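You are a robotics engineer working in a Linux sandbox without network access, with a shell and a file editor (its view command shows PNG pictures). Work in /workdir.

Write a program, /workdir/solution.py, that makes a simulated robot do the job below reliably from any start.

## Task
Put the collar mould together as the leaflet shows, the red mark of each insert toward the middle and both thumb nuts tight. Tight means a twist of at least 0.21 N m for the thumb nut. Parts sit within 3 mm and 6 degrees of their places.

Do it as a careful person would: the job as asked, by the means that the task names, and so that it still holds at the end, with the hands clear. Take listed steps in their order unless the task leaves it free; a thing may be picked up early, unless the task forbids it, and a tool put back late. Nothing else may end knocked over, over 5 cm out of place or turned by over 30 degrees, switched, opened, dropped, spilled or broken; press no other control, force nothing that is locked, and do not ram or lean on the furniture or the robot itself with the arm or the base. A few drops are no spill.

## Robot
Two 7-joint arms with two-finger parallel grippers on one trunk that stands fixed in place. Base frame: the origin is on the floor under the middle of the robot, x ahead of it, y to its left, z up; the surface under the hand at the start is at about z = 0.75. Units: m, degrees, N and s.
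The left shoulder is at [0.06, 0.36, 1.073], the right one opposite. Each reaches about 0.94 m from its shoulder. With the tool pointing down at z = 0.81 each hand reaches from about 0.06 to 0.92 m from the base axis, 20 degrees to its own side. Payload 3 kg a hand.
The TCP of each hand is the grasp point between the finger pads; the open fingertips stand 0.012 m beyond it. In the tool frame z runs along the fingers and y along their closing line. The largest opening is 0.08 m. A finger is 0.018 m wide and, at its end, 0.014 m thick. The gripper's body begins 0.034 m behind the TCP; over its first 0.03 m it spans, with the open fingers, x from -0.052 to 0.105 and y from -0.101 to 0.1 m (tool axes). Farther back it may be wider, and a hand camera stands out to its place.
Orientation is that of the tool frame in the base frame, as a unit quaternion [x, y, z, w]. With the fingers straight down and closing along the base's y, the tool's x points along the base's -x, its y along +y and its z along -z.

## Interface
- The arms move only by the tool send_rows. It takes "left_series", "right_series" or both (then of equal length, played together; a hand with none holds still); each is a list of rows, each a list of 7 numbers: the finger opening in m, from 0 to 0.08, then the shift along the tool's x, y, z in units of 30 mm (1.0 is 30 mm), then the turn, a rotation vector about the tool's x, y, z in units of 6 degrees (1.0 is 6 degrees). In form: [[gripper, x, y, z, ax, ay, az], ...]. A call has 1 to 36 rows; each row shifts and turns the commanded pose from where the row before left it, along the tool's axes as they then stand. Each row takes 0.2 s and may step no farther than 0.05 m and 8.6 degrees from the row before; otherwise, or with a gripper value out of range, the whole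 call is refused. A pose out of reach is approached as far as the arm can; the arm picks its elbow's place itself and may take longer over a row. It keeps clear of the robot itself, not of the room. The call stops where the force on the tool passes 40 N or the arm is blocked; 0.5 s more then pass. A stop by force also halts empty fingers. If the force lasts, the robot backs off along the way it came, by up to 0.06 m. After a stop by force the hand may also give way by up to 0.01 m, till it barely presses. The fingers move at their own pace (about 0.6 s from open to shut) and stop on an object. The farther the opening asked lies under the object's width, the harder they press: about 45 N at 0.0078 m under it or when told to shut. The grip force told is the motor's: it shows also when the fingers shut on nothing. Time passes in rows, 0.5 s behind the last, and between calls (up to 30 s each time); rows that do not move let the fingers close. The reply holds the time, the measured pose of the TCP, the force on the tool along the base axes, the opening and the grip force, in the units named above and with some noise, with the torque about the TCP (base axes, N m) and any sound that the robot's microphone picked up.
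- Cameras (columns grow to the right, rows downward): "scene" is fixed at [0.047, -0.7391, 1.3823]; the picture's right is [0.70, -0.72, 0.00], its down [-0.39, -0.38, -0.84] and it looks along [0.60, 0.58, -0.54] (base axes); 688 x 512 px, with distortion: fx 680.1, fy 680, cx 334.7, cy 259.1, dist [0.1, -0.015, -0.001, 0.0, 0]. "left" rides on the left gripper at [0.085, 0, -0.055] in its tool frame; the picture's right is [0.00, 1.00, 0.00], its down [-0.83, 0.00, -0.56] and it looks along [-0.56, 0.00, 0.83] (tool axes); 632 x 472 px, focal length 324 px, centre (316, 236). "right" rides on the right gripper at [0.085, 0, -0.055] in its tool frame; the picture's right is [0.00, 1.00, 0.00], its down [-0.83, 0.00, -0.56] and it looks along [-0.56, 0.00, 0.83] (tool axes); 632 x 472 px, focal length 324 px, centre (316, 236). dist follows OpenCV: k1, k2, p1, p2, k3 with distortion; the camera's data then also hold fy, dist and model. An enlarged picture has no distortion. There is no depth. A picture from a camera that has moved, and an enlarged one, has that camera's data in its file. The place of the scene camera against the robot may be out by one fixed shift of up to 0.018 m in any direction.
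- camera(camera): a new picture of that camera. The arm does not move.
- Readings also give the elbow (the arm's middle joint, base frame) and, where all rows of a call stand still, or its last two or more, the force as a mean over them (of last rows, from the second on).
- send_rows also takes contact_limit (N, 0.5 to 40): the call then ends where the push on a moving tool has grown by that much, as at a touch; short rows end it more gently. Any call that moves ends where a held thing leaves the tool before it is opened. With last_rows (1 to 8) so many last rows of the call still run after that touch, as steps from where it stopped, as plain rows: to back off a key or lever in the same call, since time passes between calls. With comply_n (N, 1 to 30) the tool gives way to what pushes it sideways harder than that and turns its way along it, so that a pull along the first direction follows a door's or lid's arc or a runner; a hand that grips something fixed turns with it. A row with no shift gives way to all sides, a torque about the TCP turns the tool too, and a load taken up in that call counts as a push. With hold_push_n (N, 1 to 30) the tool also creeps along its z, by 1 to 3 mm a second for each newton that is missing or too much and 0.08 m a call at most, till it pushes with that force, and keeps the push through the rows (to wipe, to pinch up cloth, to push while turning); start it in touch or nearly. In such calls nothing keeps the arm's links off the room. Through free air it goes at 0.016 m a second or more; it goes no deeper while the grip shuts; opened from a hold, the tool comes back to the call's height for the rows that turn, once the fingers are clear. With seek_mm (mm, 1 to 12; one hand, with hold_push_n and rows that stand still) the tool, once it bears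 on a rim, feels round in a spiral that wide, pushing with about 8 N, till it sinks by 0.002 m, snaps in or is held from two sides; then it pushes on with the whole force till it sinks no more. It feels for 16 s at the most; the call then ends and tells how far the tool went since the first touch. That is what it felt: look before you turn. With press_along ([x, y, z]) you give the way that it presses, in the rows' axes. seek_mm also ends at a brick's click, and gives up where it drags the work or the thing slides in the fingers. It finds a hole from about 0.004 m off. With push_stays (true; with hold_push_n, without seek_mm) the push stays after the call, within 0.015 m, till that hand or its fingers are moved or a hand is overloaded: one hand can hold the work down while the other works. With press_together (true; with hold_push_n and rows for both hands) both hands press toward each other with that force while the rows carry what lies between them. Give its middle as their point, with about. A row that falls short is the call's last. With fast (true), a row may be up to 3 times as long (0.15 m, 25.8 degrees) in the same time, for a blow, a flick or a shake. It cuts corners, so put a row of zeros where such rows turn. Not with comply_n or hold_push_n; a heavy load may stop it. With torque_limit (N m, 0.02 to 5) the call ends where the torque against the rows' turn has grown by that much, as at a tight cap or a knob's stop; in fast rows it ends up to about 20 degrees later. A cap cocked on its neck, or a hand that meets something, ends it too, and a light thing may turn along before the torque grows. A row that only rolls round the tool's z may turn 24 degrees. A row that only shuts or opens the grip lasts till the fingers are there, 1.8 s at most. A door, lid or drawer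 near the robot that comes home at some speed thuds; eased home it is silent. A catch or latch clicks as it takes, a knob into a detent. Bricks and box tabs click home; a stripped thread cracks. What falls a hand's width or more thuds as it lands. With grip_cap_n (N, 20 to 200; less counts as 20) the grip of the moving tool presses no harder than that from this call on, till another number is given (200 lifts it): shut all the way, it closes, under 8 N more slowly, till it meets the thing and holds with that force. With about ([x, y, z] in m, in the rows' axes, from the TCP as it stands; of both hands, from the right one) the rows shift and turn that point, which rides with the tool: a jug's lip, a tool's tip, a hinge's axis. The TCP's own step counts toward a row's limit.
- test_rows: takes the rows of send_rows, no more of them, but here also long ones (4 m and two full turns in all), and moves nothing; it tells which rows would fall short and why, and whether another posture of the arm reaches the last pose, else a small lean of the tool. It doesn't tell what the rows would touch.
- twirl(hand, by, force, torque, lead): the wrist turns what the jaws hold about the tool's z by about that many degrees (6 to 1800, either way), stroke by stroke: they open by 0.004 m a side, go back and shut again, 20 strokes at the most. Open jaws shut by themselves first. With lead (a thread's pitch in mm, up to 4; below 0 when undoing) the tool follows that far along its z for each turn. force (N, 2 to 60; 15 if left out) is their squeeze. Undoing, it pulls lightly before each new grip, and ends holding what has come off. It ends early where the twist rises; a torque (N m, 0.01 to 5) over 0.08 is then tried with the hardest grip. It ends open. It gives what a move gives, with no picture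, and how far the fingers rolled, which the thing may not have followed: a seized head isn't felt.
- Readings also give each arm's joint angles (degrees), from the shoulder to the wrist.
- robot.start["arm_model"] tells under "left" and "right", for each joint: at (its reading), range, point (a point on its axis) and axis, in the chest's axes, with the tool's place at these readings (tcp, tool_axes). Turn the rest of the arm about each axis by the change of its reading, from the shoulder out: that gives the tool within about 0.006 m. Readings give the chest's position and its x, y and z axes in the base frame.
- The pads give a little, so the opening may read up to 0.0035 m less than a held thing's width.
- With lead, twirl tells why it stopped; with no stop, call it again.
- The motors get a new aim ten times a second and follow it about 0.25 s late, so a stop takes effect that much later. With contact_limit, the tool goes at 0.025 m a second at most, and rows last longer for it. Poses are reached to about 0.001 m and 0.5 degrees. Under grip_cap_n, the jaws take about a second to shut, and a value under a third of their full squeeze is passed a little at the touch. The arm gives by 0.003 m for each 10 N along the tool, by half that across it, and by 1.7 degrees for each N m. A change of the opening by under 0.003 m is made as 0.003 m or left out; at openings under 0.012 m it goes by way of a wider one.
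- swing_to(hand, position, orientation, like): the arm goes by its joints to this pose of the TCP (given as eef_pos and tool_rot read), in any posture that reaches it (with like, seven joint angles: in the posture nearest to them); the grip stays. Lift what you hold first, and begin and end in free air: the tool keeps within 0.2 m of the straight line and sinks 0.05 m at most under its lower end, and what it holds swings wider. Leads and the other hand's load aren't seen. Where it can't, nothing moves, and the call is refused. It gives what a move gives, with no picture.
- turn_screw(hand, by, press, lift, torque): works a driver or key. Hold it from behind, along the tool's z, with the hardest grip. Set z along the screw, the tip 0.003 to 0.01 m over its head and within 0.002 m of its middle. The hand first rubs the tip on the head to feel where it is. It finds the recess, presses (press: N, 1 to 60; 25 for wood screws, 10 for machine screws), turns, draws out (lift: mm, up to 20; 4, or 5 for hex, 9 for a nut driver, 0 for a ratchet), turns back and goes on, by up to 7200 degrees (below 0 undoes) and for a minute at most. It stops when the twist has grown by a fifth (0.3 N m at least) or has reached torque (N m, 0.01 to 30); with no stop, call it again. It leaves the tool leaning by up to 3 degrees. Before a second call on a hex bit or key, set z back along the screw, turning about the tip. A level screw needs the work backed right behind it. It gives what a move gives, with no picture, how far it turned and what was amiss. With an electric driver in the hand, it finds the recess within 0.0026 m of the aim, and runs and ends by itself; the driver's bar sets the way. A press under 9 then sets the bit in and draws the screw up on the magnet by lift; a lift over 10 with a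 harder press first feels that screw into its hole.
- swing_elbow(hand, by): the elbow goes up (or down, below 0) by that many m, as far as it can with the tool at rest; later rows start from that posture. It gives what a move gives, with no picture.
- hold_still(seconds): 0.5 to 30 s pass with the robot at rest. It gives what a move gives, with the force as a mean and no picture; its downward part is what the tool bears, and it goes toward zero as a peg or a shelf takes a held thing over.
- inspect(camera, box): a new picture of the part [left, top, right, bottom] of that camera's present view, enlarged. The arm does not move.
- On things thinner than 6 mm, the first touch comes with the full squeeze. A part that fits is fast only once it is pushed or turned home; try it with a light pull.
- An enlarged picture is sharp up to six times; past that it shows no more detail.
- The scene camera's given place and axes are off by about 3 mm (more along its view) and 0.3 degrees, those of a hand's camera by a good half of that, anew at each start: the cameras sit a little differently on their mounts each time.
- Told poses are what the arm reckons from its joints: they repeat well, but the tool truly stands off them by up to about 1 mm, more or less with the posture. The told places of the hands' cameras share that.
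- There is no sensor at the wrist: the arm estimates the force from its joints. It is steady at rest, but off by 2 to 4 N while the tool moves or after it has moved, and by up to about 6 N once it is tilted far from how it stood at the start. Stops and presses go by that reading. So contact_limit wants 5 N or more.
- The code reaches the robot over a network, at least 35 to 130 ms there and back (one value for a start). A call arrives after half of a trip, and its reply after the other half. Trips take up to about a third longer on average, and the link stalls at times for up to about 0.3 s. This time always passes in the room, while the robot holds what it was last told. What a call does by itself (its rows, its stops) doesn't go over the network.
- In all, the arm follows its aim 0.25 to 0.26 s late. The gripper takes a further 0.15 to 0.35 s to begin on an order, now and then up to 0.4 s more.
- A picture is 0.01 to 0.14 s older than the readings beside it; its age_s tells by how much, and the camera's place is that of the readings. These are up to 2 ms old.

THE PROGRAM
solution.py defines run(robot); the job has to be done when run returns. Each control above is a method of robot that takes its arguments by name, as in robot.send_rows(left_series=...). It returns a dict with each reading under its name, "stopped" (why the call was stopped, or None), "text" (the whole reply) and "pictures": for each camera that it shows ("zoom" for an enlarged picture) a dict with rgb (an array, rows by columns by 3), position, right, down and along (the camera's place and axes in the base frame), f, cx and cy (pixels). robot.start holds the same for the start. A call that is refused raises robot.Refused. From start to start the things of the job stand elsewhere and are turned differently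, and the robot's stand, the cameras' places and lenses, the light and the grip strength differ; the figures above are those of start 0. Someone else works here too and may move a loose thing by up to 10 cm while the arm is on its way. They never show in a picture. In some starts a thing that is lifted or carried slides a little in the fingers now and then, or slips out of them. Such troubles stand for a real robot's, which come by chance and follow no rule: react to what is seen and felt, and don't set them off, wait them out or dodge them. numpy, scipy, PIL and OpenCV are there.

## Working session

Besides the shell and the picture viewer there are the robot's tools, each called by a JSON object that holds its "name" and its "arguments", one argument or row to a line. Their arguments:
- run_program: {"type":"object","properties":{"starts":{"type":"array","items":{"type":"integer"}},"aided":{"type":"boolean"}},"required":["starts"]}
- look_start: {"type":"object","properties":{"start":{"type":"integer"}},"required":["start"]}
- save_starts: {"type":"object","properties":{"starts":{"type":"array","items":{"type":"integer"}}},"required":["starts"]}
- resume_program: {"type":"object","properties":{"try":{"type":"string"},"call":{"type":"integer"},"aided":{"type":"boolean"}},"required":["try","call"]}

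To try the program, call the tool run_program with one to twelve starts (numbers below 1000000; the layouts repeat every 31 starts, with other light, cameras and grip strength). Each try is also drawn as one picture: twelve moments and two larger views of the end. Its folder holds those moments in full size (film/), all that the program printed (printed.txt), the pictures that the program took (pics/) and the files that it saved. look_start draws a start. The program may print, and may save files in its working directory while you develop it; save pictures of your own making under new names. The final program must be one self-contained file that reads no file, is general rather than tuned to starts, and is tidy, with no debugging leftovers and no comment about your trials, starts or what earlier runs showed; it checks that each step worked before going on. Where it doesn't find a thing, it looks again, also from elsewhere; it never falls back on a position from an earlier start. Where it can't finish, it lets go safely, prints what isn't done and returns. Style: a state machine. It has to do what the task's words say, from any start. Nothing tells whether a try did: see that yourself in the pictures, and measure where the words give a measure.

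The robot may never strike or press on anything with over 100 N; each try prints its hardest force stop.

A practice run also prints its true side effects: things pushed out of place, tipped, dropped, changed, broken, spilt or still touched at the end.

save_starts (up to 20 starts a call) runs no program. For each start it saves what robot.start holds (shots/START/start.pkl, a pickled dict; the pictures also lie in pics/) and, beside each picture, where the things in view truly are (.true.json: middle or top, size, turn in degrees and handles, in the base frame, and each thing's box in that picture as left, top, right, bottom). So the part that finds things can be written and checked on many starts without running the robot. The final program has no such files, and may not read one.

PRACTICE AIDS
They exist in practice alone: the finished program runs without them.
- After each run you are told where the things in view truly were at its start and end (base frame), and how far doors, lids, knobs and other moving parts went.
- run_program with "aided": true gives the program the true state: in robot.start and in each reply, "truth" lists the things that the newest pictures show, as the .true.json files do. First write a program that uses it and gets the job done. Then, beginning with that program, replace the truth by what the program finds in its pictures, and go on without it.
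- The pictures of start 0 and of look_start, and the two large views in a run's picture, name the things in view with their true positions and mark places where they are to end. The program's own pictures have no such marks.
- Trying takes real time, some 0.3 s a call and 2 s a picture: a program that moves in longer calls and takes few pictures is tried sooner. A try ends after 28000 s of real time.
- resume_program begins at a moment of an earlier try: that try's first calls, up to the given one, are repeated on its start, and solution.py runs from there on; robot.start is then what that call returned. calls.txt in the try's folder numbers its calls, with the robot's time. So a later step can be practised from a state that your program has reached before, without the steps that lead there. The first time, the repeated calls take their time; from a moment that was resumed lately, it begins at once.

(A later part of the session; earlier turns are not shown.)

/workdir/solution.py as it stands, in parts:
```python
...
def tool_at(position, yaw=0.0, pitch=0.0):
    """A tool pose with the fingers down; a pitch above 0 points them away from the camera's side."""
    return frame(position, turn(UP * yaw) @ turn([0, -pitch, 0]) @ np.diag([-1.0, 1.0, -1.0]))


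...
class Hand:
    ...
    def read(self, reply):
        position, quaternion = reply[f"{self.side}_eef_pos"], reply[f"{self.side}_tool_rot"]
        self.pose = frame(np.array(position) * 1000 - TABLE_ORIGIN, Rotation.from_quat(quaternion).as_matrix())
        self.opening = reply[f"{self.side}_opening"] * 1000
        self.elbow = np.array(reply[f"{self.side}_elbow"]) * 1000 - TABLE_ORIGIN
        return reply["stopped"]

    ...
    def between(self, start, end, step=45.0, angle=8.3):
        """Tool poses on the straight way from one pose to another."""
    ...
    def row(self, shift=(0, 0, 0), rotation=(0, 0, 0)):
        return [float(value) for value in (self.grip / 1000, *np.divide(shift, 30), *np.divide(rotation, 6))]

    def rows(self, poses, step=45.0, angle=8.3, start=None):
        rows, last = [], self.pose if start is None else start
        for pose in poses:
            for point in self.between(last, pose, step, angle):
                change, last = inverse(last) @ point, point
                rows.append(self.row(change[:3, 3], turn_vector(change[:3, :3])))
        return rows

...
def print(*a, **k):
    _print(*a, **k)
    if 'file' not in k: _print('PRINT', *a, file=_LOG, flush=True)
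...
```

```bash
cd /workdir && sed -n 420,560p src/j_job.py; cat src/f_room.py
```

```text
            hand.send([hand.row()] * 7, hold_push_n=10, press_along=list(-hand.pose[2, :3]), **feeling)
            if feeling and height() > before - 1:
                break
        if not self.holding():
            raise Trouble(f"the {kind.name} has slipped from the fingers")
        if height() < (2.2 if entry > 2 else 8):
            return self.release
        self.tries += 1
        if self.tries > (7 if leg.seat else 2):
            raise Trouble(f"the {kind.name} does not go down")
        hand.lift(entry + 20 - height(), 8)
        return self.carry

    def release(self):
        """Opens the fingers and lifts them clear."""
        hand, leg = self.hand, self.leg
        hand.set_grip(opening_for(leg.thing.kind, leg.width))
        self.hold, self.lost_at, leg.thing.pose = None, leg.goal[:3, 3], leg.goal
        hand.lift(45 + 60 * max(0, -hand.pose[2, 0]))
        if leg.seat:
            return self.check
        if leg.back or leg.thing.kind is BASE:
            return self.survey
        return self.reconsider(leg.thing) if tilt_of(leg.start) > 25 else self.choose

    def check(self):
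        """Looks whether the part sits in its place."""
        seat = self.leg.seat
        self.things.remove(self.leg.thing)
        if self.examine(seat) is None:
            raise Trouble(f"the {seat.kind.name} does not show in its place")
        print(f"the {seat.kind.name} is", "in its place" if seat.filled else "askew")
        self.phantoms, self.searches = [], 0
        return self.choose

    # states that screw a nut down

    def stroke(self, angle, step, **options):
        """Takes a new grip on the nut and turns it on. Returns how far the wrist turned, and whether the twist stopped it."""
        hand, yaw = self.hand, self.hand.wound(self.target)
        if abs(hand.wound(hand.pose) - yaw) > 1.5:
            hand.grip = NUT_OPENING
            rows = [hand.row()] + hand.roll(hand.wound(hand.pose) - yaw)
            hand.grip = 0.0
            hand.send(rows + [hand.row()])
        if abs(hand.opening - NUT.width) > 3:
            raise Trouble("the fingers do not hold the nut")
        sink = np.clip(hand.pose[2, 3] - self.target[2, 3], 0, THREAD * angle / 360)
        stopped = hand.send([hand.row((0, 0, sink))] + hand.roll(angle, step), **options)
        if stopped and "torque" not in stopped:
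            raise Trouble(f"the nut cannot be turned: {stopped}")
        return yaw - hand.wound(hand.pose), bool(stopped)

    def take_nut(self):
        """Takes hold of the nut that stands on its stud, with the wrist wound back for a full stroke."""
        seat = self.loose_nut()
        place = self.lost_at = (self.base.pose @ seat.offset)[:3, 3]
        costs = {side: min(strain(side, tool_at(place, wrist_middle(side, place))), span(place, SHOULDERS[side]))
                 + 0.3 * (side != self.hand.side) for side in self.hands}
        self.take_turn(min(costs, key=costs.get))
        hand, yaw = self.hand, wrist_middle(self.hand.side, place) + STROKE / 2
        hand.grip = NUT_OPENING + 5
        hand.travel(tool_at(place + UP * (NUT.hold + 40), yaw), Relief(self.things))
        pose = self.examine(seat)
        if not seat.filled:
            raise Trouble("the nut is not on its stud")
        tool = tool_at(pose[:3, 3] + UP * NUT.hold, yaw)
        hand.move(at(z=16) @ tool, step=15)
        hand.move(tool, step=5, contact_limit=9)
        hand.set_grip(0.0)
        self.target = at(z=NUT_DOWN - 1 - seat.offset[2, 3]) @ tool
        return self.run_down

    def run_down(self):
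        """Spins the nut down its stud, stroke by stroke, until it meets the plate."""
        left = (self.loose_nut().offset[2, 3] - NUT_DOWN) / THREAD * 360 + 200
        left -= self.stroke(STROKE, 23.9, torque_limit=0.35, hold_push_n=4)[0]
        for _ in range(14):
            angle, stopped = self.stroke(STROKE, 23.9, torque_limit=0.35)
            left -= angle
            if left < (500 if stopped else 0) or angle < 60:
                break
        return self.tighten

    def tighten(self):
        """Turns the nut slowly until it has twice withstood the twist, and looks whether it is down."""
        hand, seat, borne = self.hand, self.loose_nut(), 0
        for _ in range(12):
            angle, stopped = self.stroke(100, 6, torque_limit=TWIST)
            borne += stopped and angle < 30
            if borne == 2:
                self.stroke(50, 4, torque_limit=1.5 * TWIST)
                break
        hand.set_grip(NUT_OPENING + 5)
        hand.lift(45)
        seat.offset = at(*seat.offset[:2, 3], NUT_DOWN)
        self.examine(seat)
        if not seat.filled or seat.offset[2, 3] > NUT_DOWN + 2 or borne < 2:
            raise Trouble("the nut is not tight")
        seat.tight = True
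        print("the thumb nut is tight")
        return self.choose

    # states for when things go wrong, and the last one

    def recover(self):
        """Puts back what the hand holds, or else frees it, so that the table can be looked at anew."""
        leg, self.mishap = self.leg, True
        if self.hold is not None:
            self.hand.pause(1)
            self.lost_at = self.hand.pose[:3, 3]
            if not self.holding() and leg.thing.kind is not BASE:
                self.things = self.others(leg.thing)
        if self.holding() and leg.thing.kind is not BASE and not leg.back:
            self.shunned.append((leg.side, leg.goal @ inverse(self.hold)))
            self.leg, self.tries = replace(leg, goal=leg.thing.pose, seat=None, back=True), 0
            return self.carry
        self.let_go()
        return self.survey

    def finish(self):
        """Takes the hands out of the way and tells what is not done."""
        for step in (self.let_go, *(partial(self.park, hand) for hand in self.hands.values())):
            try:
                step()
            except (Trouble, self.robot.Refused) as trouble:
                print(f"finish: {trouble}")
        left = [f"placing a {seat.kind.name}" for seat in self.open_seats()]
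        left += ["tightening a thumb nut" for seat in of_kind(self.seats, NUT) if not seat.tight]
        print("not done: " + ", ".join(left) if left else "the mould is together and both nuts are tight")
        return None


def run(robot):
    Job(robot).run()


# ---------------------------------------------------------------- reach and clearance

SHOULDERS = {"left": np.array([60.0, 360.0, 323.0]), "right": np.array([60.0, -360.0, 323.0])}
FINGERTIP = 12.0
PITCHES = np.array([0, 10, -10, 20, -20, 29, -29, 37, -37, -44])


def tool_at(position, yaw=0.0, pitch=0.0):
    """A tool pose with the fingers down; a pitch above 0 points them away from the camera's side."""
    return frame(position, turn(UP * yaw) @ turn([0, -pitch, 0]) @ np.diag([-1.0, 1.0, -1.0]))


def wrist_middle(side, positions):
    """The tool's yaw at these positions when the last joint is in the middle of its range."""
    out = positions - SHOULDERS[side]
    return np.degrees(np.arctan2(out[..., 1], out[..., 0])) + (-45 if side == "left" else 45)


def strain(side, tools):
    """How near each tool pose is to the arm's limits: 0 at ease, infinite beyond them."""
    positions, axes = tools[..., :3, 3], tools[..., :3, 2]
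    cost = 0.0
    for lift in (0, 50):
        out = positions + UP * lift - 207 * axes - SHOULDERS[side]
        along = (out * axes).sum(-1)
        stretch = np.hypot(np.sqrt((out * out).sum(-1) - along ** 2) - 88, along)
        cost += np.where((stretch > 711) | (stretch < 275), np.inf, (np.maximum(np.abs(stretch - 500) - 170, 0) / 32) ** 2)
    yaws = np.degrees(np.arctan2(-tools[..., 0, 1], tools[..., 1, 1]))
    twist = np.abs(wrap(yaws - wrist_middle(side, positions)))
    return cost + np.where(twist > 155, np.inf, np.maximum(twist - 115, 0) / 30 + twist / 1000)


@lru_cache(None)
def hand_outline(opening):
    """Points on the fingers and points on the gripper's body, in the tool's frame."""
    rows = ((0, FINGERTIP), (7, FINGERTIP), (14, FINGERTIP), (14, 0), (21, -14), (28, -26))
    tips = [(x, side * (opening / 2 + y), z) for x in (-9, 0, 9) for side in (-1, 1) for y, z in rows]
    body = [(x * share, y, z) for x, z in ((24, -35), (32, -70), (32, -102)) for share in (-1, 0, 1)
            for y in np.linspace(-102, 102, 13)]
    body += [(-52, y, -46) for y in range(-60, 61, 15)]
    camera = [(x, y, z) for x, z in ((45, -65), (62, -50), (78, -34), (95, -38), (106, -55)) for y in (-18, 0, 18)]
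    wrist = [(x, y, z) for x, y in ring(52, sides=12) for z in (-120, -180, -250)]
    return np.array(tips), np.array(body + camera + wrist, float)


class Relief:
    """The height of the things on the table, cell by cell, widened by several margins."""

    def __init__(self, things):
        height = np.zeros(CELLS.shape[:2], np.float32)
        for thing in things:
            for corners, planes in thing.shape.solids:
                cells = np.round((apply(thing.pose, corners)[:, 1::-1] - CORNER[::-1]) / CELL).astype(np.int32)
                under = cv2.fillConvexPoly(np.zeros(height.shape, np.uint8), cv2.convexHull(cells), 1) > 0
                roofs = planes @ inverse(thing.pose)
                roofs = roofs[roofs[:, 2] > 0.1]
                tops = (-(CELLS[under] @ roofs[:, :3].T + roofs[:, 3]) / roofs[:, 2]).min(1)
                height[under] = np.maximum(height[under], tops)
        self.maps = {cells: cv2.dilate(height, cv2.getStructuringElement(cv2.MORPH_ELLIPSE, (2 * cells + 1,) * 2))
                     for cells in (0, 1, 3, 8)}

    def height(self, points, margin):
        cells = np.clip(np.round((points[..., :2] - CORNER) / CELL).astype(int), 0, np.array(CELLS.shape[:2]) - 1)
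        return self.maps[margin][cells[..., 0], cells[..., 1]]

    def lift(self, tools, points, margin):
        """How far each tool pose has to rise for these points of the tool to be clear."""
        points = np.einsum("nij,kj->nki", tools[:, :3, :3], points) + tools[:, None, :3, 3]
        return (self.height(points, margin) - points[..., 2]).max(1)

    def crowding(self, tools, opening, margin=1):
        """How near the open hand comes to things at each pose: 0 if clear, infinite if it touches."""
        tips, body = hand_outline(round(opening))
        touches = (self.lift(tools, tips, margin) > 0.5) | (self.lift(tools, body, 3) > -1)
        return np.where(touches, np.inf, 0.5 * (self.lift(tools, tips, 3) > 0.5) + (self.lift(tools, body, 8) > -6))

    def headroom(self, tools, opening, load):
        """How far each tool pose has to rise for the hand and the points of its load to travel freely."""
        tips, body = hand_outline(round(opening))
        low = np.vstack([tips, load])
        over_pins = PIN_HEIGHT - (tools[:, 2, :3] @ low.T).min(1) - tools[:, 2, 3]
        return np.max([self.lift(tools, low, 8), self.lift(tools, body, 3), over_pins], 0) + 12
```

```bash
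cd /workdir && cat src/g_plan.py
```

```text
# ---------------------------------------------------------------- planning

GYRATION = 110.0        # radius at which the table's friction acts on the base
STEEPEST = 52.0         # pitch of the tool
WALL = 480.0            # y up to which there is room beside the table's left end, at the least
PIN_DROP = 7.0          # by which a pin that is held aslant is left to slide into its hole
SPINS = np.array([at(yaw=yaw) for yaw in range(0, 360, 15)])


@dataclass
class Leg:
    """One carry: a hand takes a thing that lies at start and brings it to a goal."""
    cost: float
    side: str
    thing: Thing
    start: np.ndarray
    grasp: np.ndarray
    goal: np.ndarray
    width: float            # between the fingers; 0 if the thing is only drawn along under their tips
    seat: Seat = None
    back: bool = False      # the thing only returns to where it was taken


@dataclass
class Pull:
    """A move of the base, which is too heavy to lift: where on its axis it is held, and the poses that it passes."""
    handle: float
    way: np.ndarray


def best_first(legs):
    return sorted((leg for leg in legs if np.isfinite(leg.cost)), key=lambda leg: leg.cost)


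def opening_for(kind, width):
    return width + {PLATE: 19, INSERT: 16}.get(kind, 12)


def relay_cost(kind):
    return {CORE_PIN: 14, PLATE: 9, GUIDE_PIN: 5}.get(kind, 3.5)


@lru_cache(None)
def grasps(kind):
    """Tool poses in the frame of an upright thing, by yaw and by pitch, and what each one costs."""
    yaws = np.arange(0, 360, {PLATE: 180, BASE: 90}.get(kind, 15))
    pitches = PITCHES[:{PLATE: 5, BASE: 7}.get(kind)]
    tools = []
    for yaw, pitch in itertools.product(yaws, pitches):
        short = heading(yaw) * np.sign(pitch) * kind.width / 4 * (abs(pitch) > 35)
        raised = min(abs(pitch) / 8, 3) if kind in (PLATE, BASE) else 0
        tools.append(tool_at(UP * (kind.hold - 2 + raised) - short, yaw, pitch) @ at(z=-2))
    skew = np.abs(wrap(yaws, 60)) / 8 * (kind is INSERT)
    return np.reshape(tools, (len(yaws), len(pitches), 4, 4)), skew[:, None] + np.abs(pitches) / 16


def overhang(tool, direction):
    """How far the fingertips reach from the grasp point against a direction."""
    return 9 * abs(tool[:3, 0] @ direction) - FINGERTIP * (tool[:3, 2] @ direction)


def clear_grasps(kind, pose, options, relief, margin):
    """Grasps raised till the fingertips are clear, as far as the pads then still meet the part's axis."""
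    axis = apply(pose, np.linspace(kind.sunk + 1, kind.top - 1, 12)[:, None] * UP)
    for tool, cost in options:
        width = width_at(kind, inverse(pose) @ tool)
        tips = hand_outline(round(opening_for(kind, width)))[0]
        tool = at(z=max(0, relief.lift(tool[None], tips, margin)[0] + 1)) @ tool
        x, _, z = apply(inverse(tool), axis).T
        if ((np.abs(x) < 8.5) & (np.abs(z - 2) < 7.5)).any():
            yield tool, width, cost


def slanting_grasps(kind, pose):
    """Tool poses that take a toppled part across its axis so that it can be turned upright, and what each costs."""
    capsized, axis = tilt_of(pose) > 155, pose[:3, 2]
    yaws = bearing(pose) + np.arange(0, 360, 60 if capsized else 180)
    for yaw, pitch in itertools.product(yaws, (-50, 27) if capsized else (-50, -44, -37, -29, -20, 10, 20, 29, 40)):
        tool = tool_at(pose[:3, 3], yaw, pitch)
        along = kind.top if capsized else kind.sunk + 1 + overhang(tool, axis)
        yield at(*along * axis) @ tool, 0


def shifting_grasps(kind, pose):
    """Tool poses that take a toppled part from above, also where it lies against something, and what each costs."""
    lying, capsized = abs(tilt_of(pose) - 90) < 12, tilt_of(pose) > 155
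    yaws = range(0, 360, 30 if capsized else 90 if lying else 180)
    stations = (0, 7, 14) if kind in PINS else (0, kind.top / 4)
    for yaw, pitch, station, aside in itertools.product(yaws, (0, 12, -12, 29, -29), stations, (0, 7, -7)):
        by_ends = lying and yaw % 180 > 0
        point = apply(pose, kind.middle + UP * station) + aside * heading(bearing(pose) + yaw)
        if not (by_ends and station):
            yield tool_at(point, bearing(pose) + yaw, pitch), by_ends + abs(pitch) / 16 + abs(aside) / 7 + station / 14


def width_at(kind, hold):
    """The width of a part between the fingers; hold is the tool's pose in the part's frame."""
    return np.ptp(kind.shape.corners() @ hold[:3, 1])


@lru_cache(None)
def rim_of(kind):
    """Points on the outline of a thing, at its foot and at its top."""
    outline = kind.face if kind.period else ring(kind.width / 2, sides=8)
    outline = rectangle(426, 195) + [0, 97] if kind is LEAFLET else outline
    return Shape().loop(outline, 0, 16).loop(outline, kind.top, 16).points


class Planner:
    """Chooses hands, grasps and places among the things as they are known now."""

    def __init__(self, things, room, shunned=()):
        self.things, self.room, self.shunned = things, room, shunned
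        self.base = of_kind(things, BASE)[0]

    def without(self, thing):
        return Relief([other for other in self.things if other is not thing])

    def standing(self, side, tools, costs, opening, relief, margin=1):
        """These costs, and on top what it costs this hand to stand at each tool pose."""
        costs = costs + strain(side, tools)
        for tool in (tool for hand, tool in self.shunned if hand == side):
            near = np.linalg.norm(tools[..., :3, 3] - tool[:3, 3], axis=-1) < 20
            costs += 6 * near * (np.linalg.norm(tools[..., :3, :3] - tool[:3, :3], axis=(-1, -2)) < 0.42)
        leftmost = (tools[..., 1, :3] @ hand_outline(0)[1].T).max(-1) + tools[..., 1, 3]
        costs[leftmost > max(WALL, self.room[1, 1] + 115)] = np.inf
        reached = np.isfinite(costs)
        costs[reached] += relief.crowding(tools[reached], opening, margin)
        return costs

    def grasp_costs(self, side, kind, pose, relief, seated=False):
        """What it costs this hand to stand at each grasp of an upright thing at that pose."""
        tools, costs = grasps(kind)
        if seated and kind is INSERT:
            costs = np.where(np.arange(len(costs))[:, None] % 12, np.inf, costs)
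        return self.standing(side, pose @ tools, costs, opening_for(kind, kind.width), relief)

    def legs(self, thing, start, goal, relief, seat=None):
        """All single carries from an upright pose to a goal. Only an insert's mark fixes the goal's yaw."""
        kind, legs = thing.kind, []
        for side in SHOULDERS:
            here = self.grasp_costs(side, kind, start, relief)
            if not np.isfinite(here).any():
                continue
            there = self.grasp_costs(side, kind, goal, relief, seat is not None)
            count = len(here)
            for shift in (0,) if kind in (INSERT, BASE) else range(count):
                spun = goal @ at(yaw=shift * 360 / count)
                costs = here + np.roll(there, -shift, 0) + abs(wrap(yaw_of(spun) - yaw_of(start))) / 400
                best = np.unravel_index(costs.argmin(), costs.shape)
                legs.append(Leg(costs[best], side, thing, start, start @ grasps(kind)[0][best], spun, kind.width, seat))
        return best_first(legs)

    def spots(self, thing, relief, toward, avoid=None):
        """Free places on the table for a thing, those on its way first."""
        (near, right), (far, left) = self.room
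        places = np.array([(x, y, 0.0) for x in np.arange(near, far, 15) for y in np.arange(right, left, 20)])
        detour = np.linalg.norm(places - thing.place, axis=1) + 1.2 * np.linalg.norm(places - toward, axis=1)
        places, poses = places[np.argsort(detour)], []
        for yaw in {INSERT: range(0, 360, 45), PLATE: range(0, 180, 30)}.get(thing.kind, (0,)):
            points = places[:, None] + apply(at(yaw=yaw), np.vstack([rim_of(thing.kind), rim_of(thing.kind) / 3]))
            free = ((points[..., :2] >= self.room[0]) & (points[..., :2] <= self.room[1])).all((1, 2))
            for heights in (relief, avoid or relief):
                free &= heights.height(points, 8).max(1) == 0
            poses += [(index, yaw) for index in np.flatnonzero(free)]
        return [at(*places[index], yaw) for index, yaw in sorted(poses)]

    def relay(self, thing, seat, base_pose, future, avoid=None):
        """Carries to a free place from which one more carry takes the thing to its seat."""
        relief, target, legs = self.without(thing), base_pose @ seat.offset, []
        if not any(np.isfinite(self.grasp_costs(side, thing.kind, thing.pose, relief)).any() for side in SHOULDERS):
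            return legs
        for spot in self.spots(thing, relief, target[:3, 3], avoid):
            onward = self.legs(thing, spot, target, future, seat)[:1]
            for leg in self.legs(thing, thing.pose, spot, relief)[:1] if onward else ():
                leg.cost += onward[0].cost + relay_cost(thing.kind) + len(legs) / 60
                legs.append(leg)
            if len(legs) >= 60:
                break
        return legs

    def goals_for(self, thing, hold, seat, spots):
        """Where a toppled part can go from a slanting grasp: groups of poses, each with its fee and its seat."""
        kind, capsized, groups = thing.kind, tilt_of(thing.pose) > 155, []
        if not capsized and kind is not INSERT:
            groups.append((self.base.pose @ seat.offset @ at(z=PIN_DROP * (kind in PINS)) @ SPINS, 0, seat))
        for lean in (-103, 103) if capsized else {0, kind.lean, -kind.lean}:
            rest = at(z=2 * capsized) @ grounded(kind, turn(hold[:3, 1] * lean))
            groups.append((spots @ rest, relay_cost(kind) + abs(lean) / 20, None))
        return [group for group in groups if tilt_of(group[0][0] @ hold) > 180 - STEEPEST]

    def righting(self, thing, seat):
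        """The carries that bring a toppled part to its seat, onto its foot or to where it can be turned upright."""
        kind, relief, legs = thing.kind, self.without(thing), []
        spots = self.spots(thing, relief, (self.base.pose @ seat.offset)[:3, 3])
        spots = (np.array(spots[::len(spots) // 50 + 1])[:, None] @ SPINS[::2]).reshape(-1, 4, 4)
        flips = (np.eye(4), END_FOR_END) if kind in PINS else (np.eye(4),)

        def uprightings(pose, around):
            for start, side in itertools.product(pose @ flips, SHOULDERS):
                for grasp, width, _ in clear_grasps(kind, start, slanting_grasps(kind, start), around, 1):
                    hold = inverse(start) @ grasp
                    for goals, fee, goal_seat in self.goals_for(thing, hold, seat, spots):
                        fees = fee + np.linspace(0, 1, len(goals))
                        costs = self.standing(side, goals @ hold, fees, opening_for(kind, width), relief)
                        yield Leg(costs.min(), side, thing, start, grasp, goals[costs.argmin()], width, goal_seat)

        for leg in uprightings(thing.pose, relief):
            leg.cost += self.standing(leg.side, leg.grasp[None], 0, opening_for(kind, leg.width), relief)[0]
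            legs.append(leg)
        rest = at_rest(kind, min(kind.tilts[1:], key=lambda tilt: abs(tilt - tilt_of(thing.pose))))
        afterwards = np.full(len(spots), 15.0 if span(thing.middle, self.base.place) < 140 else np.inf)
        for leg in best_first(uprightings(rest, Relief([]))):
            costs = self.standing(leg.side, spots @ leg.grasp, leg.cost, opening_for(kind, leg.width) + 16, relief)
            afterwards = np.minimum(afterwards, costs)
        for flip, side in itertools.product(flips, SHOULDERS):
            start = thing.pose @ flip
            goals = spots @ grounded(kind, turn(-UP * bearing(thing.pose)) @ start[:3, :3])
            for grasp, width, cost in clear_grasps(kind, start, shifting_grasps(kind, start), relief, 0):
                opening = opening_for(kind, width)
                here = self.standing(side, grasp[None], cost + 5, opening, relief, 0)[0]
                costs = self.standing(side, goals @ inverse(start) @ grasp, here + afterwards, opening, relief)
                legs.append(Leg(costs.min(), side, thing, start, grasp, goals[costs.argmin()], width))
        return legs

    def toward_seat(self, seat):
        """The carries that bring a part to this seat or nearer to it, the best first. One on the mould goes first."""
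        legs, parts, mould = [], of_kind(self.things, seat.kind), Relief([self.base])
        for thing in [part for part in parts if mould.height(part.middle, 3)] or parts:
            if thing.toppled and thing.kind is not PLATE:
                legs += self.righting(thing, seat)
                continue
            relief = self.without(thing)
            direct = self.legs(thing, thing.pose, self.base.pose @ seat.offset, relief, seat)
            easy = direct and direct[0].cost < 4
            legs += direct + ([] if easy else self.relay(thing, seat, self.base.pose, relief))
        return best_first(legs)

    def shoves(self, kind):
        """The ways to draw a part of this kind into the open under the shut fingertips, the best first."""
        legs = []
        for thing, angle, side in itertools.product(of_kind(self.things, kind), range(0, 360, 30), SHOULDERS):
            relief, shift = self.without(thing), 40 * heading(angle)
            points, end = apply(thing.pose, thing.shape.points), (thing.middle + shift)[:2]
            cost = sum((relief.height(points + share * shift, 8) > points[:, 2].min()).mean() for share in (0.3, 0.6, 1))
            cost = 10 * cost + span(end, np.clip(end, *self.room)) / 3
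            top = [*thing.middle[:2], Relief([thing]).height(thing.middle, 1) + FINGERTIP]
            tools = np.array([tool_at(top, yaw) for yaw in range(0, 360, 20)])
            costs = sum(self.standing(side, at(*way, 3) @ tools, cost, 0, relief) for way in ((0, 0), shift[:2]))
            legs.append(Leg(costs.min(), side, thing, thing.pose, tools[costs.argmin()], at(*shift) @ thing.pose, 0))
        return best_first(legs)

    def pulls(self, handle):
        """For many straight pulls at a handle on its axis, the poses that the base passes as it trails behind."""
        start, shares, ways = self.base.pose @ at(handle), np.linspace(0, 1, 7), []
        for shift in grid(210, 15):
            lag = wrap(yaw_of(start) + 180 * (handle < 0) - np.degrees(np.arctan2(shift[1], shift[0])))
            fading = np.exp(-shares * np.linalg.norm(shift) * abs(handle) / (STUD ** 2 + GYRATION ** 2))
            turns = 2 * np.degrees(np.arctan(np.tan(np.radians(lag / 2)) * fading)) - lag
            if not handle or abs(lag) < 110:
                ways.append([at(*share * shift) @ start @ at(yaw=yaw) @ at(-handle) for share, yaw in zip(shares, turns)])
        return np.array(ways)

    def blocking(self, ways):
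        """The other things and, for each way of the base, which of them stand in it."""
        others = [thing for thing in self.things if thing is not self.base]
        ways = np.linalg.inv(ways)
        blocked = np.zeros((len(ways), len(others)), bool)
        for column, thing in enumerate(others):
            points = apply(thing.pose, rim_of(thing.kind))
            local = ways[..., :2, :3] @ points.T + ways[..., :2, 3:]
            gaps = (np.abs(local) - [[120], [48]]).max(-2).min(-1)
            blocked[:, column] = gaps.min(1) < np.minimum(11, gaps[:, 0] - 1)
        return others, blocked

    def filling(self, kind, seats, goals):
        """What it costs to fill these seats of one kind, for each pose of the base."""
        tools, costs = (table[:, :5] for table in grasps(kind))
        alone, parts = Relief([self.base]), of_kind(self.things, kind)
        seats = seats[:len(parts)]
        picks = np.array([[self.grasp_costs(side, kind, part.pose, self.without(part)) for side in SHOULDERS] for part in parts])
        table = np.zeros((len(seats), len(parts), len(goals)))
        for row, seat in enumerate(seats):
            there = (self.base.pose @ seat.offset @ tools).reshape(-1, 4, 4)
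            crowding = alone.crowding(there, opening_for(kind, kind.width))
            own = costs + crowding.reshape(costs.shape)
            if kind is INSERT:
                own[np.arange(len(own)) % 12 > 0] = np.inf
            places = np.stack([own + strain(side, goals[:, None, None] @ (seat.offset @ tools)) for side in SHOULDERS], 1)
            for column, pick in enumerate(picks):
                paired = pick[..., :5] + (places if kind is INSERT else places.min(2, keepdims=True))
                relayed = min(pick.min(), 20) + places.min((1, 2, 3)) + relay_cost(kind)
                table[row, column] = np.minimum(np.minimum(paired.min((1, 2, 3)), relayed), 60)
            if kind is NUT:
                table[row] += np.minimum(2 * places[..., 0].min((1, 2)), 60)
        orders = itertools.permutations(range(len(parts)), len(seats))
        return np.min([table[np.arange(len(seats)), list(order)].sum(0) for order in orders], 0)

    def base_costs(self, seats, handle, ways):
        """What each pull costs, together with the work that it leaves the hands."""
        goals = ways[:, -1]
        tools, costs = grasps(BASE)
        ends = ways[:, [0, -1], None, None] @ (at(handle) @ tools)
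        costs = np.min([(costs + strain(side, ends).sum(1)).min((1, 2)) for side in SHOULDERS], 0)
        distance = np.linalg.norm((goals - self.base.pose) @ [handle, 0, 0, 1], axis=1)
        costs = np.where(distance > 1, costs / 2 + distance / 80 + 2 + (handle != 0), 0)
        others, blocked = self.blocking(ways)
        fees = [relay_cost(thing.kind) if thing.kind in (INSERT, NUT, BUSH, GUIDE_PIN) and not thing.toppled else np.inf
                for thing in others]
        costs += np.where(blocked, fees, 0).sum(1)
        corners = goals[:, :2, :3] @ lifted(BASE.face, 0).T + goals[:, :2, 3:]
        costs[((corners < self.room[0, :, None] - 3) | (corners > self.room[1, :, None] + 3)).any((1, 2))] = np.inf
        free = np.isfinite(costs)
        for kind in {seat.kind for seat in seats} & {thing.kind for thing in others} if free.any() else ():
            costs[free] += self.filling(kind, [seat for seat in seats if seat.kind is kind], goals[free])
        for leaflet, seat in itertools.product(of_kind(self.things, LEAFLET), seats):
            x, y, _ = apply(inverse(leaflet.pose), (goals @ seat.offset)[:, :3, 3]).T
            gap = np.hypot(np.maximum(np.abs(x) - 213, 0), np.maximum(-y, 0))
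            costs += np.where(gap < 54, 30, np.maximum(70 - gap, 0) / 40)
        return costs

    def best_pull(self, seats):
        """The pull that brings the base to where the hands can fill these seats; None if it stands well."""
        options = []
        for handle in (0, -STUD, STUD):
            ways = self.pulls(handle)
            costs = self.base_costs(seats, handle, ways)
            options.append((costs.min(), Pull(handle, ways[costs.argmin()])))
        cost, pull = min(options, key=lambda option: option[0])
        return pull if np.isfinite(cost) and not np.allclose(pull.way[0], pull.way[-1]) else None

    def toward_pull(self, pull, seats):
        """The carries that clear the base's way or, once that is clear, the pull itself."""
        others, blocked = self.blocking(pull.way[None])
        goal = pull.way[-1]
        if not blocked.any():
            handle = at(pull.handle)
            legs = self.legs(self.base, self.base.pose @ handle, goal @ handle, self.without(self.base))
            return [replace(leg, start=self.base.pose, goal=goal) for leg in legs]
        thing = others[blocked[0].argmax()]
        way = [Thing(BASE, pose, self.base.shape) for pose in pull.way]
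        future = Relief([other for other in others if other is not thing] + way[-1:])
        return best_first(leg for seat in of_kind(seats, thing.kind) if not thing.toppled
                          for leg in self.relay(thing, seat, goal, future, Relief(way)))
```

```bash
cd /workdir && cat dev/lg.sh dev/sm.sh dev/z_dev.py dev/x8.py build.sh; W=220 dev/lg.sh 034_start5 680 720
```

```text
#!/bin/bash
# lg.sh run [from] [to]
sed -E 's/ \{"(left|right) joints allow[^}]*\}//; s/\{.seconds.: 0.5\} //; s/; the commanded pose is now the measured one//' /workdir/runs/$1*/log.txt | sed -n "${2:-1},${3:-\$}p" | cut -c1-${W:-170}
#!/bin/bash
# sm.sh run [from] [to]
grep -n "PART\|TRUE\|DROP\|  leg \|PRINT\|^SURVEY" /workdir/runs/$1/log.txt | sed -E 's/ +/ /g; s/\[ /[/g; s/; the commanded pose is now the measured one//; s/([0-9])\.[0-9]?([] )])/\1\2/g' | sed -n "${2:-1},${3:-\$}p" | cut -c1-${W:-150}


# ---- development instrumentation
import pickle, traceback
_SH = []; _LOG = open('log.txt', 'w'); _T = {'t': 0, 'state': '', 'truth': []}
def _log(*a): print(*a, file=_LOG, flush=True)
np.set_printoptions(precision=1, suppress=True, linewidth=200)
def _p(P): return '(%.1f %.1f %.1f y%.1f t%.1f)' % (*P[:3, 3], yaw_of(P), min(tilt_of(P), 180 - tilt_of(P))) if P is not None else 'None'
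_print = print
def print(*a, **k):
    _print(*a, **k)
    if 'file' not in k: _print('PRINT', *a, file=_LOG, flush=True)
class _Spy:
    def __init__(s, r): s.r = r; s.start = r.start; s.Refused = r.Refused; s.n = 0; s.side = 'left'
    def __getattr__(s, name):
        def call(**k):
            r = getattr(s.r, name)(**k); s.n += 1; _T['t'] = r.get('time', _T['t']); _T['n'] = s.n
            if r.get('truth'): _T['truth'] = r['truth']
            side = k.get('hand') or k.get('camera') or ('left' if 'left_series' in k else 'right' if 'right_series' in k else s.side); s.side = side
            opt = {a: b for a, b in k.items() if not a.endswith('series') and a not in ('hand', 'camera', 'box', 'press_along')}
            ex = {a: r[a] for a in r if not a.startswith(("left", "right", "chest", "stopped")) and a not in ('stopped', 'text', 'time', 'truth', 'pictures')}
            if name in ('camera', 'inspect'): return r
            if name == 'test_rows':
                if ex: _log('  #%d test' % s.n, ex)
                return r
            P = frame(np.array(r[side + '_eef_pos']) * 1000 - TABLE_ORIGIN, Rotation.from_quat(r[side + '_tool_rot']).as_matrix())
            _log('  #%d %.1f %s %s%d %s %s o%.1f g%.0f F%s T%.2f el%s' % (s.n, r['time'], side[0], name[:5], len(k.get(side + '_series', [])), opt or '', _p(P), r[side + '_opening'] * 1000, r[side + '_grasp_force'], np.round(r[side + '_ft_force']).astype(int), r[side + '_torque'][2], np.round(np.array(r[side + '_elbow']) * 1000 - TABLE_ORIGIN).astype(int)), r['stopped'] or '', ex or '')
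            return r
        return call
_vinit = View.__init__
def _vi(self, picture, tool, opening, mount=None):
    _vinit(self, picture, tool, opening, mount); self.idx = len(_SH)
    _SH.append((_T['state'], {k: picture[k] for k in ('rgb', 'position', 'right', 'down', 'along', 'f', 'cx', 'cy')}, tool, opening, mount, _T['truth']))
View.__init__ = _vi
_fit = fit
def fit(views, shape, pose, *a, **k):
    r = _fit(views, shape, pose, *a, **k)
    if _T['state'] != 'survey' and not _T.get('quiet'):
        _log('    fit v%s n%d' % ([v.idx for v in views], len(shape.points)), _p(r[0]), 'moved', r[0][:3, 3] - pose[:3, 3], 'share %.2f' % r[1])
    return r
_mark = toward_mark
def toward_mark(views, pose):
    r = _mark(views, pose)
    if _T['state'] != 'survey': _log('    mark %.0f plain %.2f' % (yaw_of(r[0]), r[1]))
    return r
_CASES = []
def _near(kind, point):
    ts = [t for t in _T['truth'] if t['name'] == kind.name]
    if not ts: return ''
    t = min(ts, key=lambda t: np.linalg.norm(np.array(t['centre']) * 1000 - TABLE_ORIGIN - point))
    return 'truth off %s tilt %s' % (np.array(t['centre']) * 1000 - TABLE_ORIGIN - point, t['tilt'])
_lp = locate_part
def locate_part(views, kind, point, others):
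    _T['quiet'] = True
    try: r = _lp(views, kind, point, others)
    finally: _T['quiet'] = False
    _CASES.append(([v.idx for v in views], kind.name, point, [(o.kind.name, o.pose) for o in others], [(s.kind.name, s.offset) for s in _T['job'].seats if s.filled], r))
    m = point if r is None else apply(r, kind.middle)
    _log('    PART case %d' % (len(_CASES) - 1), kind.name, 'None at' if r is None else 'tilt %.0f bearing %.0f at' % (tilt_of(r), bearing(r)), m, 'in base', apply(inverse(_T['job'].base.pose), m), _near(kind, m))
    return r
def _wrap(name):
    f = getattr(Job, name)
    def g(self):
        _T['state'] = name; _T['job'] = self; _T['nth'] = 0; _log('%s t=%.0f call %s' % (name.upper(), _T['t'], _T.get('n')))
        try: r = f(self)
        except Trouble: raise
        except Exception: _print('EXC', traceback.format_exc()[-700:]); _log(traceback.format_exc()); raise
        if name == 'survey':
            _log('  things', ' '.join('%s(%.0f %.0f y%.0f)' % (t.kind.name[:4], *t.place[:2], yaw_of(t.pose)) for t in self.things)); _log('  leads', [(l[0].name[:4], l[1], bool(l[2])) for l in self.leads]) if self.leads else 0
        if name == 'choose' and r == self.approach:
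            l = self.leg; _log('  leg', l.thing.kind.name, l.side, 'cost %.1f' % l.cost, 'grasp', _p(l.grasp), 'goal', _p(l.goal), 'seat' if l.seat else 'table')
        if name == 'aim': _log('  hold', self.hold[:3, 3], 'axis', np.degrees(self.hold[:2, 2]), 'target', _p(self.target), 'tool', _p(self.target @ inverse(self.hold)))
        return r
    g.__name__ = name; setattr(Job, name, g)
for _n in 'survey hunt choose approach shove grasp drag carry aim lower release note check take_nut run_down tighten recover finish'.split():
    if hasattr(Job, _n): _wrap(_n)
_run = run
def run(robot):
    try: _run(_Spy(robot))
    except Exception: _print(traceback.format_exc()[-900:]); _log(traceback.format_exc())
    finally: pickle.dump(_SH, open('sh.pkl', 'wb')); pickle.dump(_CASES, open('cases.pkl', 'wb')); _print('t=%.0f' % _T['t'])
_stroke = Job.stroke
def _st(self, angle, step, **options):
    r = _stroke(self, angle, step, **options)
    ts = [t for t in _T['truth'] if t['name'] == 'thumb nut']
    if ts:
        t = min(ts, key=lambda t: span(np.array(t['centre']) * 1000, self.hand.pose[:3, 3]))
        _log('    STROKE %d turned %.0f stop %d nut yaw %s z %s' % (angle, r[0], r[1], t['yaw'], t['centre'][2]))
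    return r
Job.stroke = _st

# ---- emulated slips
_RNG = np.random.default_rng(); _ARM = {}; _SEEN = set(); _P = {INSERT: .1, CORE_PIN: .1, GUIDE_PIN: .15, PLATE: .9, BUSH: .8, NUT: .6}
_grasp = Job.grasp
def _g(self):
    r = _grasp(self); _ARM.clear(); leg = self.leg
    if leg.seat and id(leg.seat) not in _SEEN:
        _SEEN.add(id(leg.seat))
        if _RNG.random() < _P[leg.thing.kind]: _ARM['phase'] = _RNG.choice(['end', 'aim', 'low', 'mid'], p=[.55, .2, .05, .2])
    return r
_g.__name__ = 'grasp'; Job.grasp = _g
_send = Hand.send
def _s(self, rows, **options):
    phase, state = _ARM.get('phase'), _T['state']; _T['nth'] = _T.get('nth', 0) + 1; k = None
    if phase and _T['job'].hold is not None:
        total = self.pose[:3, :3] @ np.sum([r[1:4] for r in rows], 0) * 30
        if state == 'carry' and phase in ('end', 'mid') and len(rows) > 4 and np.hypot(*total[:2]) > 50:
            k = max(0, len(rows) - int(_RNG.integers(1, 5))) if phase == 'end' else int(_RNG.integers(0, len(rows)))
        elif state == 'lower' and phase != 'low': k, rows = 0, [self.row()]
        elif state == 'lower' and _T['nth'] == 2: k, rows = 0, [self.row()]
    if k is None: return _send(self, rows, **options)
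    _ARM.clear(); wide = min(self.opening + 7, 80) / 1000
    rows = [list(r) for r in (rows + [self.row()] * 4)[:k + 4]]
    for r in rows[k:]: r[0] = wide
    _send(self, rows); _send(self, [self.row()])
    kind = _T['job'].leg.thing.kind
    _log('DROP', kind.name, phase, 'tool in base', apply(inverse(_T['job'].base.pose), self.pose[:3, 3])); _print('DROP', kind.name, phase)
    raise Trouble('slip')
Hand.send = _s
def _nut(self):
    self.loose_nut().tight = True; return self.choose
_nut.__name__ = 'take_nut'; Job.take_nut = _nut
_choose = Job.choose
def _c(self):
    r = _choose(self)
    return self.finish if self.searches > 3 or _T['t'] > 2200 or self.setbacks > 13 else r
_c.__name__ = 'choose'; Job.choose = _c
_hunt = Job.hunt
def _h(self):
    if _T['state'] == 'survey':
        for kind in self.missing():
            seen = {tuple(t['centre']): t for s in _SH[-6:] for t in s[5] if t['name'] == kind.name}
            for c, t in seen.items(): _log('  TRUE', kind.name, np.array(c) * 1000 - TABLE_ORIGIN, 'in base', apply(inverse(self.base.pose), np.array(c) * 1000 - TABLE_ORIGIN), 'tilt', t['tilt'])
    return _hunt(self)
_h.__name__ = 'hunt'; Job.hunt = _h
#!/bin/bash
cd /workdir; cat src/[a-z]_*.py > solution.py
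[ "$1" = final ] || cat dev/z_dev.py >> solution.py
python -m py_compile solution.py && python -m pyflakes solution.py 2>/dev/null | head
  #615 775.6 r send_1  (571.9 4.0 56.6 y-4.0 t47.7) o20.6 g0 F[-1  2  4] T-0.18 el[110 -60 441]  
  #616 777.8 r send_8  (572.3 3.4 145.2 y-4.1 t47.6) o20.6 g0 F[-1  3 -1] T-0.30 el[  98 -100  517]  
CHECK t=778 call 616
  #617 779.0 r hold_0 (572.2 3.5 145.0 y-4.1 t47.6) o20.6 g0 F[-1  3 -1] T-0.29 el[ 98 -99 516]  
    fit v[162] n1398 (590.3 -32.3 -0.4 y101.0 t0.1) moved [ 0.3 -0.2 -0.4] share 0.71
    fit v[162, 163] n96 (583.5 3.3 15.7 y-79.0 t0.4) moved [ 0.1 -0.   0.2] share 0.79
    fit v[162, 163] n96 (583.5 3.3 15.7 y-79.0 t0.3) moved [ 0.1 -0.  -0.3] share 0.79
PRINT the core pin is in its place
CHOOSE t=779 call 619
  #620 test {'every row is in reach': ''}
  #621 test {'every row is in reach': ''}
  leg guide pin right cost 0.1 grasp (560.4 -355.3 37.0 y105.0 t0.0) goal (604.5 -105.1 16.0 y-4.0 t0.0) seat
APPROACH t=779 call 621
  #622 781.0 r swing0 {'by': 0.2} (572.7 3.3 145.4 y-4.0 t47.8) o20.6 g0 F[-1  1  0] T-0.07 el[ 129 -129  543]  
  #623 782.9 r send_7  (567.7 -120.7 126.1 y34.1 t30.8) o23.4 g0 F[-2  4  0] T-0.29 el[ 227 -201  554]  
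  #624 784.8 r send_7  (564.0 -215.2 111.3 y61.7 t18.9) o23.4 g0 F[-1  2  1] T-0.22 el[ 303 -353  542]  
  #625 785.7 r send_2  (569.7 -183.2 117.6 y51.2 t23.5) o23.4 g0 F[1 2 0] T-0.11 el[ 292 -337  552]  
PRINT approach: the right hand fell short
RECOVER t=786 call 625
SURVEY t=786 call 625
  #626 786.6 r swing0 {'by': 0.2} (569.7 -183.3 117.7 y51.3 t23.5) o23.4 g0 F[ 1  2 -1] T-0.13 el[ 292 -337  552]  
  #627 787.5 r send_5  (573.1 -197.5 152.2 y44.1 t21.0) o23.4 g0 F[-1  2  0] T-0.28 el[ 271 -309  567]  
  #628 788.9 r send_4  (560.5 -153.3 57.4 y62.7 t29.7) o23.4 g0 F[-1  2  1] T-0.05 el[ 319 -376  522]  
PRINT survey: the right hand fell short
RECOVER t=789 call 628
SURVEY t=789 call 628
  #629 789.8 r send_1  (560.0 -153.8 69.3 y62.7 t29.8) o23.4 g0 F[ 0  2 -1] T-0.25 el[ 313 -372  529]  
  #630 790.9 r swing0 {'by': 0.2} (560.3 -153.7 69.3 y62.7 t29.8) o23.4 g0 F[ 1  2 -2] T-0.05 el[ 309 -352  534]  
  #631 792.4 r send_6  (571.0 -195.8 164.1 y43.4 t21.2) o23.4 g0 F[-1  1  0] T-0.20 el[ 256 -292  575]  
  #632 793.6 r send_3  (562.0 -169.1 103.4 y55.1 t27.1) o23.4 g0 F[0 2 0] T-0.14 el[ 283 -336  560]  
PRINT survey: the right hand fell short
RECOVER t=794 call 632
SURVEY t=794 call 632
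  #633 794.5 r swing0 {'by': 0.2} (562.0 -168.6 103.4 y55.0 t27.2) o23.4 g0 F[0 1 1] T-0.08 el[ 283 -337  560]  
  #634 795.9 r send_6  (570.3 -199.0 169.9 y42.0 t21.0) o23.4 g0 F[-1  2  0] T-0.21 el[ 249 -282  578]  
  #635 797.4 r send_4  (558.5 -161.7 85.1 y58.5 t29.2) o23.4 g0 F[0 2 0] T-0.18 el[ 290 -371  554]  
PRINT survey: the right hand fell short
RECOVER t=797 call 635
SURVEY t=797 call 635
  #636 798.9 r swing0 {'by': 0.2} (558.9 -161.3 85.5 y58.6 t29.4) o23.4 g0 F[-1  2  1] T-0.22 el[ 291 -372  554]  
  #637 801.7 r send_6  (580.1 -231.9 246.0 y27.0 t13.6) o23.4 g0 F[-1  1 -1] T-0.09 el[ 156 -438  625]  
```

```bash
cd /workdir && sed -n 690,730p runs/034_start5/log.txt | cut -c1-330; sed -n 620,632p runs/034_start5/calls.txt | cut -c1-900; ls runs/034_start5
```

```text
  #621 test {'every row is in reach': ''}
  leg guide pin right cost 0.1 grasp (560.4 -355.3 37.0 y105.0 t0.0) goal (604.5 -105.1 16.0 y-4.0 t0.0) seat
APPROACH t=779 call 621
  #622 781.0 r swing0 {'by': 0.2} (572.7 3.3 145.4 y-4.0 t47.8) o20.6 g0 F[-1  1  0] T-0.07 el[ 129 -129  543]  
  #623 782.9 r send_7  (567.7 -120.7 126.1 y34.1 t30.8) o23.4 g0 F[-2  4  0] T-0.29 el[ 227 -201  554]  
  #624 784.8 r send_7  (564.0 -215.2 111.3 y61.7 t18.9) o23.4 g0 F[-1  2  1] T-0.22 el[ 303 -353  542]  
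  #625 785.7 r send_2  (569.7 -183.2 117.6 y51.2 t23.5) o23.4 g0 F[1 2 0] T-0.11 el[ 292 -337  552]  
PRINT approach: the right hand fell short
RECOVER t=786 call 625
SURVEY t=786 call 625
  #626 786.6 r swing0 {'by': 0.2} (569.7 -183.3 117.7 y51.3 t23.5) o23.4 g0 F[ 1  2 -1] T-0.13 el[ 292 -337  552]  
  #627 787.5 r send_5  (573.1 -197.5 152.2 y44.1 t21.0) o23.4 g0 F[-1  2  0] T-0.28 el[ 271 -309  567]  
  #628 788.9 r send_4  (560.5 -153.3 57.4 y62.7 t29.7) o23.4 g0 F[-1  2  1] T-0.05 el[ 319 -376  522]  
PRINT survey: the right hand fell short
RECOVER t=789 call 628
SURVEY t=789 call 628
  #629 789.8 r send_1  (560.0 -153.8 69.3 y62.7 t29.8) o23.4 g0 F[ 0  2 -1] T-0.25 el[ 313 -372  529]  
  #630 790.9 r swing0 {'by': 0.2} (560.3 -153.7 69.3 y62.7 t29.8) o23.4 g0 F[ 1  2 -2] T-0.05 el[ 309 -352  534]  
  #631 792.4 r send_6  (571.0 -195.8 164.1 y43.4 t21.2) o23.4 g0 F[-1  1  0] T-0.20 el[ 256 -292  575]  
  #632 793.6 r send_3  (562.0 -169.1 103.4 y55.1 t27.1) o23.4 g0 F[0 2 0] T-0.14 el[ 283 -336  560]  
PRINT survey: the right hand fell short
RECOVER t=794 call 632
SURVEY t=794 call 632
  #633 794.5 r swing0 {'by': 0.2} (562.0 -168.6 103.4 y55.0 t27.2) o23.4 g0 F[0 1 1] T-0.08 el[ 283 -337  560]  
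  #634 795.9 r send_6  (570.3 -199.0 169.9 y42.0 t21.0) o23.4 g0 F[-1  2  0] T-0.21 el[ 249 -282  578]  
  #635 797.4 r send_4  (558.5 -161.7 85.1 y58.5 t29.2) o23.4 g0 F[0 2 0] T-0.18 el[ 290 -371  554]  
PRINT survey: the right hand fell short
RECOVER t=797 call 635
SURVEY t=797 call 635
  #636 798.9 r swing0 {'by': 0.2} (558.9 -161.3 85.5 y58.6 t29.4) o23.4 g0 F[-1  2  1] T-0.22 el[ 291 -372  554]  
  #637 801.7 r send_6  (580.1 -231.9 246.0 y27.0 t13.6) o23.4 g0 F[-1  1 -1] T-0.09 el[ 156 -438  625]  
  #638 803.1 r swing0 {'by': 0.2} (580.4 -231.0 246.3 y27.1 t13.5) o23.4 g0 F[-1  1 -1] T-0.10 el[ 136 -364  641]  
  #639 805.0 r send_6  (600.2 -290.3 380.8 y-0.2 t0.3) o23.4 g0 F[ 0  0 -1] T-0.24 el[ 132 -379  641]  
  #640 806.4 l send_4  (566.0 159.1 324.5 y0.1 t7.9) o80.1 g0 F[0 1 0] T0.11 el[154 321 633]  
  #641 807.5 l hold_0 {'seconds': 0.5} (566.2 159.4 324.6 y0.0 t7.9) o80.1 g0 F[-1  2  0] T0.10 el[154 321 633]  
  #643 808.9 r send_4  (566.3 -159.6 325.1 y0.2 t8.1) o79.8 g0 F[0 0 1] T-0.15 el[ 146 -296  631]  
  #644 810.1 r hold_0 {'seconds': 0.5} (566.1 -159.7 324.6 y0.2 t8.1) o79.8 g0 F[0 0 1] T-0.10 el[ 146 -297  632]  
  #646 813.8 l send_4  (550.4 290.5 325.7 y-0.1 t7.8) o80.1 g0 F[0 0 0] T-0.05 el[117 360 645]  
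  #647 814.9 l hold_0 {'seconds': 0.5} (550.6 290.2 325.9 y-0.1 t7.9) o80.1 g0 F[1 0 0] T-0.05 el[118 359 644]  
  #649 816.5 r send_5  (550.3 -340.1 325.5 y-0.2 t8.0) o79.8 g0 F[1 1 0] T-0.02 el[ 118 -421  639]  
  #650 817.8 r swing0 {'by': 0.2} (550.4 -340.3 325.4 y-0.3 t8.0) o79.8 g0 F[0 0 0] T-0.08 el[ 115 -387  644]  
620 779.5 s test_rows
621 779.5 s test_rows
622 781.0 s swing_elbow
623 782.9 s send_rows
624 784.8 s send_rows
625 785.7 s send_rows
626 786.6 s swing_elbow
627 787.5 s send_rows
628 788.9 s send_rows
629 789.8 s send_rows
630 790.9 s swing_elbow
631 792.4 s send_rows
632 793.6 s send_rows
calls.txt
cases.pkl
film
film.png
log.txt
pics
printed.txt
sh.pkl
solution.py
```

```bash
cd /workdir && cp -r src src_bak5 && cat dev/exp.sh && cat > dev/x9.py <<'EOF'
def run(robot):
    hand = Hand(robot, 'right'); hand.grip = 23.4
    goal = tool_at([560.4, -355.3, 90], 105, 0)
    way = hand.between(hand.pose, goal, 43, 8)
    print('test', robot.test_rows(right_series=hand.rows(way))['text'][:600])
    r = robot.send_rows(right_series=hand.rows(way)); hand.read(r)
    print(len(way), {k: v for k, v in r.items() if k not in ('pictures', 'truth') and not k.startswith(('left', 'chest'))})
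    for i in range(2):
        r = robot.send_rows(right_series=[hand.row()] * 2); hand.read(r); print(hand.pose[:3, 3], r['text'][:200])
    way = hand.between(hand.pose, tool_at([600, -290, 380]), 43, 8)
    print('test', robot.test_rows(right_series=hand.rows(way))['text'][:600])
    r = robot.send_rows(right_series=hand.rows(way)); hand.read(r)
    print(len(way), hand.pose[:3, 3], r['text'][:900])
    for i in range(2):
        r = robot.send_rows(right_series=[hand.row()] * 2); hand.read(r); print(hand.pose[:3, 3], r['text'][:200])
EOF
cat src/[a-z]_*.py dev/x9.py > solution.py; python -m py_compile solution.py
```

```text
#!/bin/bash
cd /workdir; cat src/[a-z]_*.py dev/z_dev.py "$1" > solution.py; python -m py_compile solution.py
```

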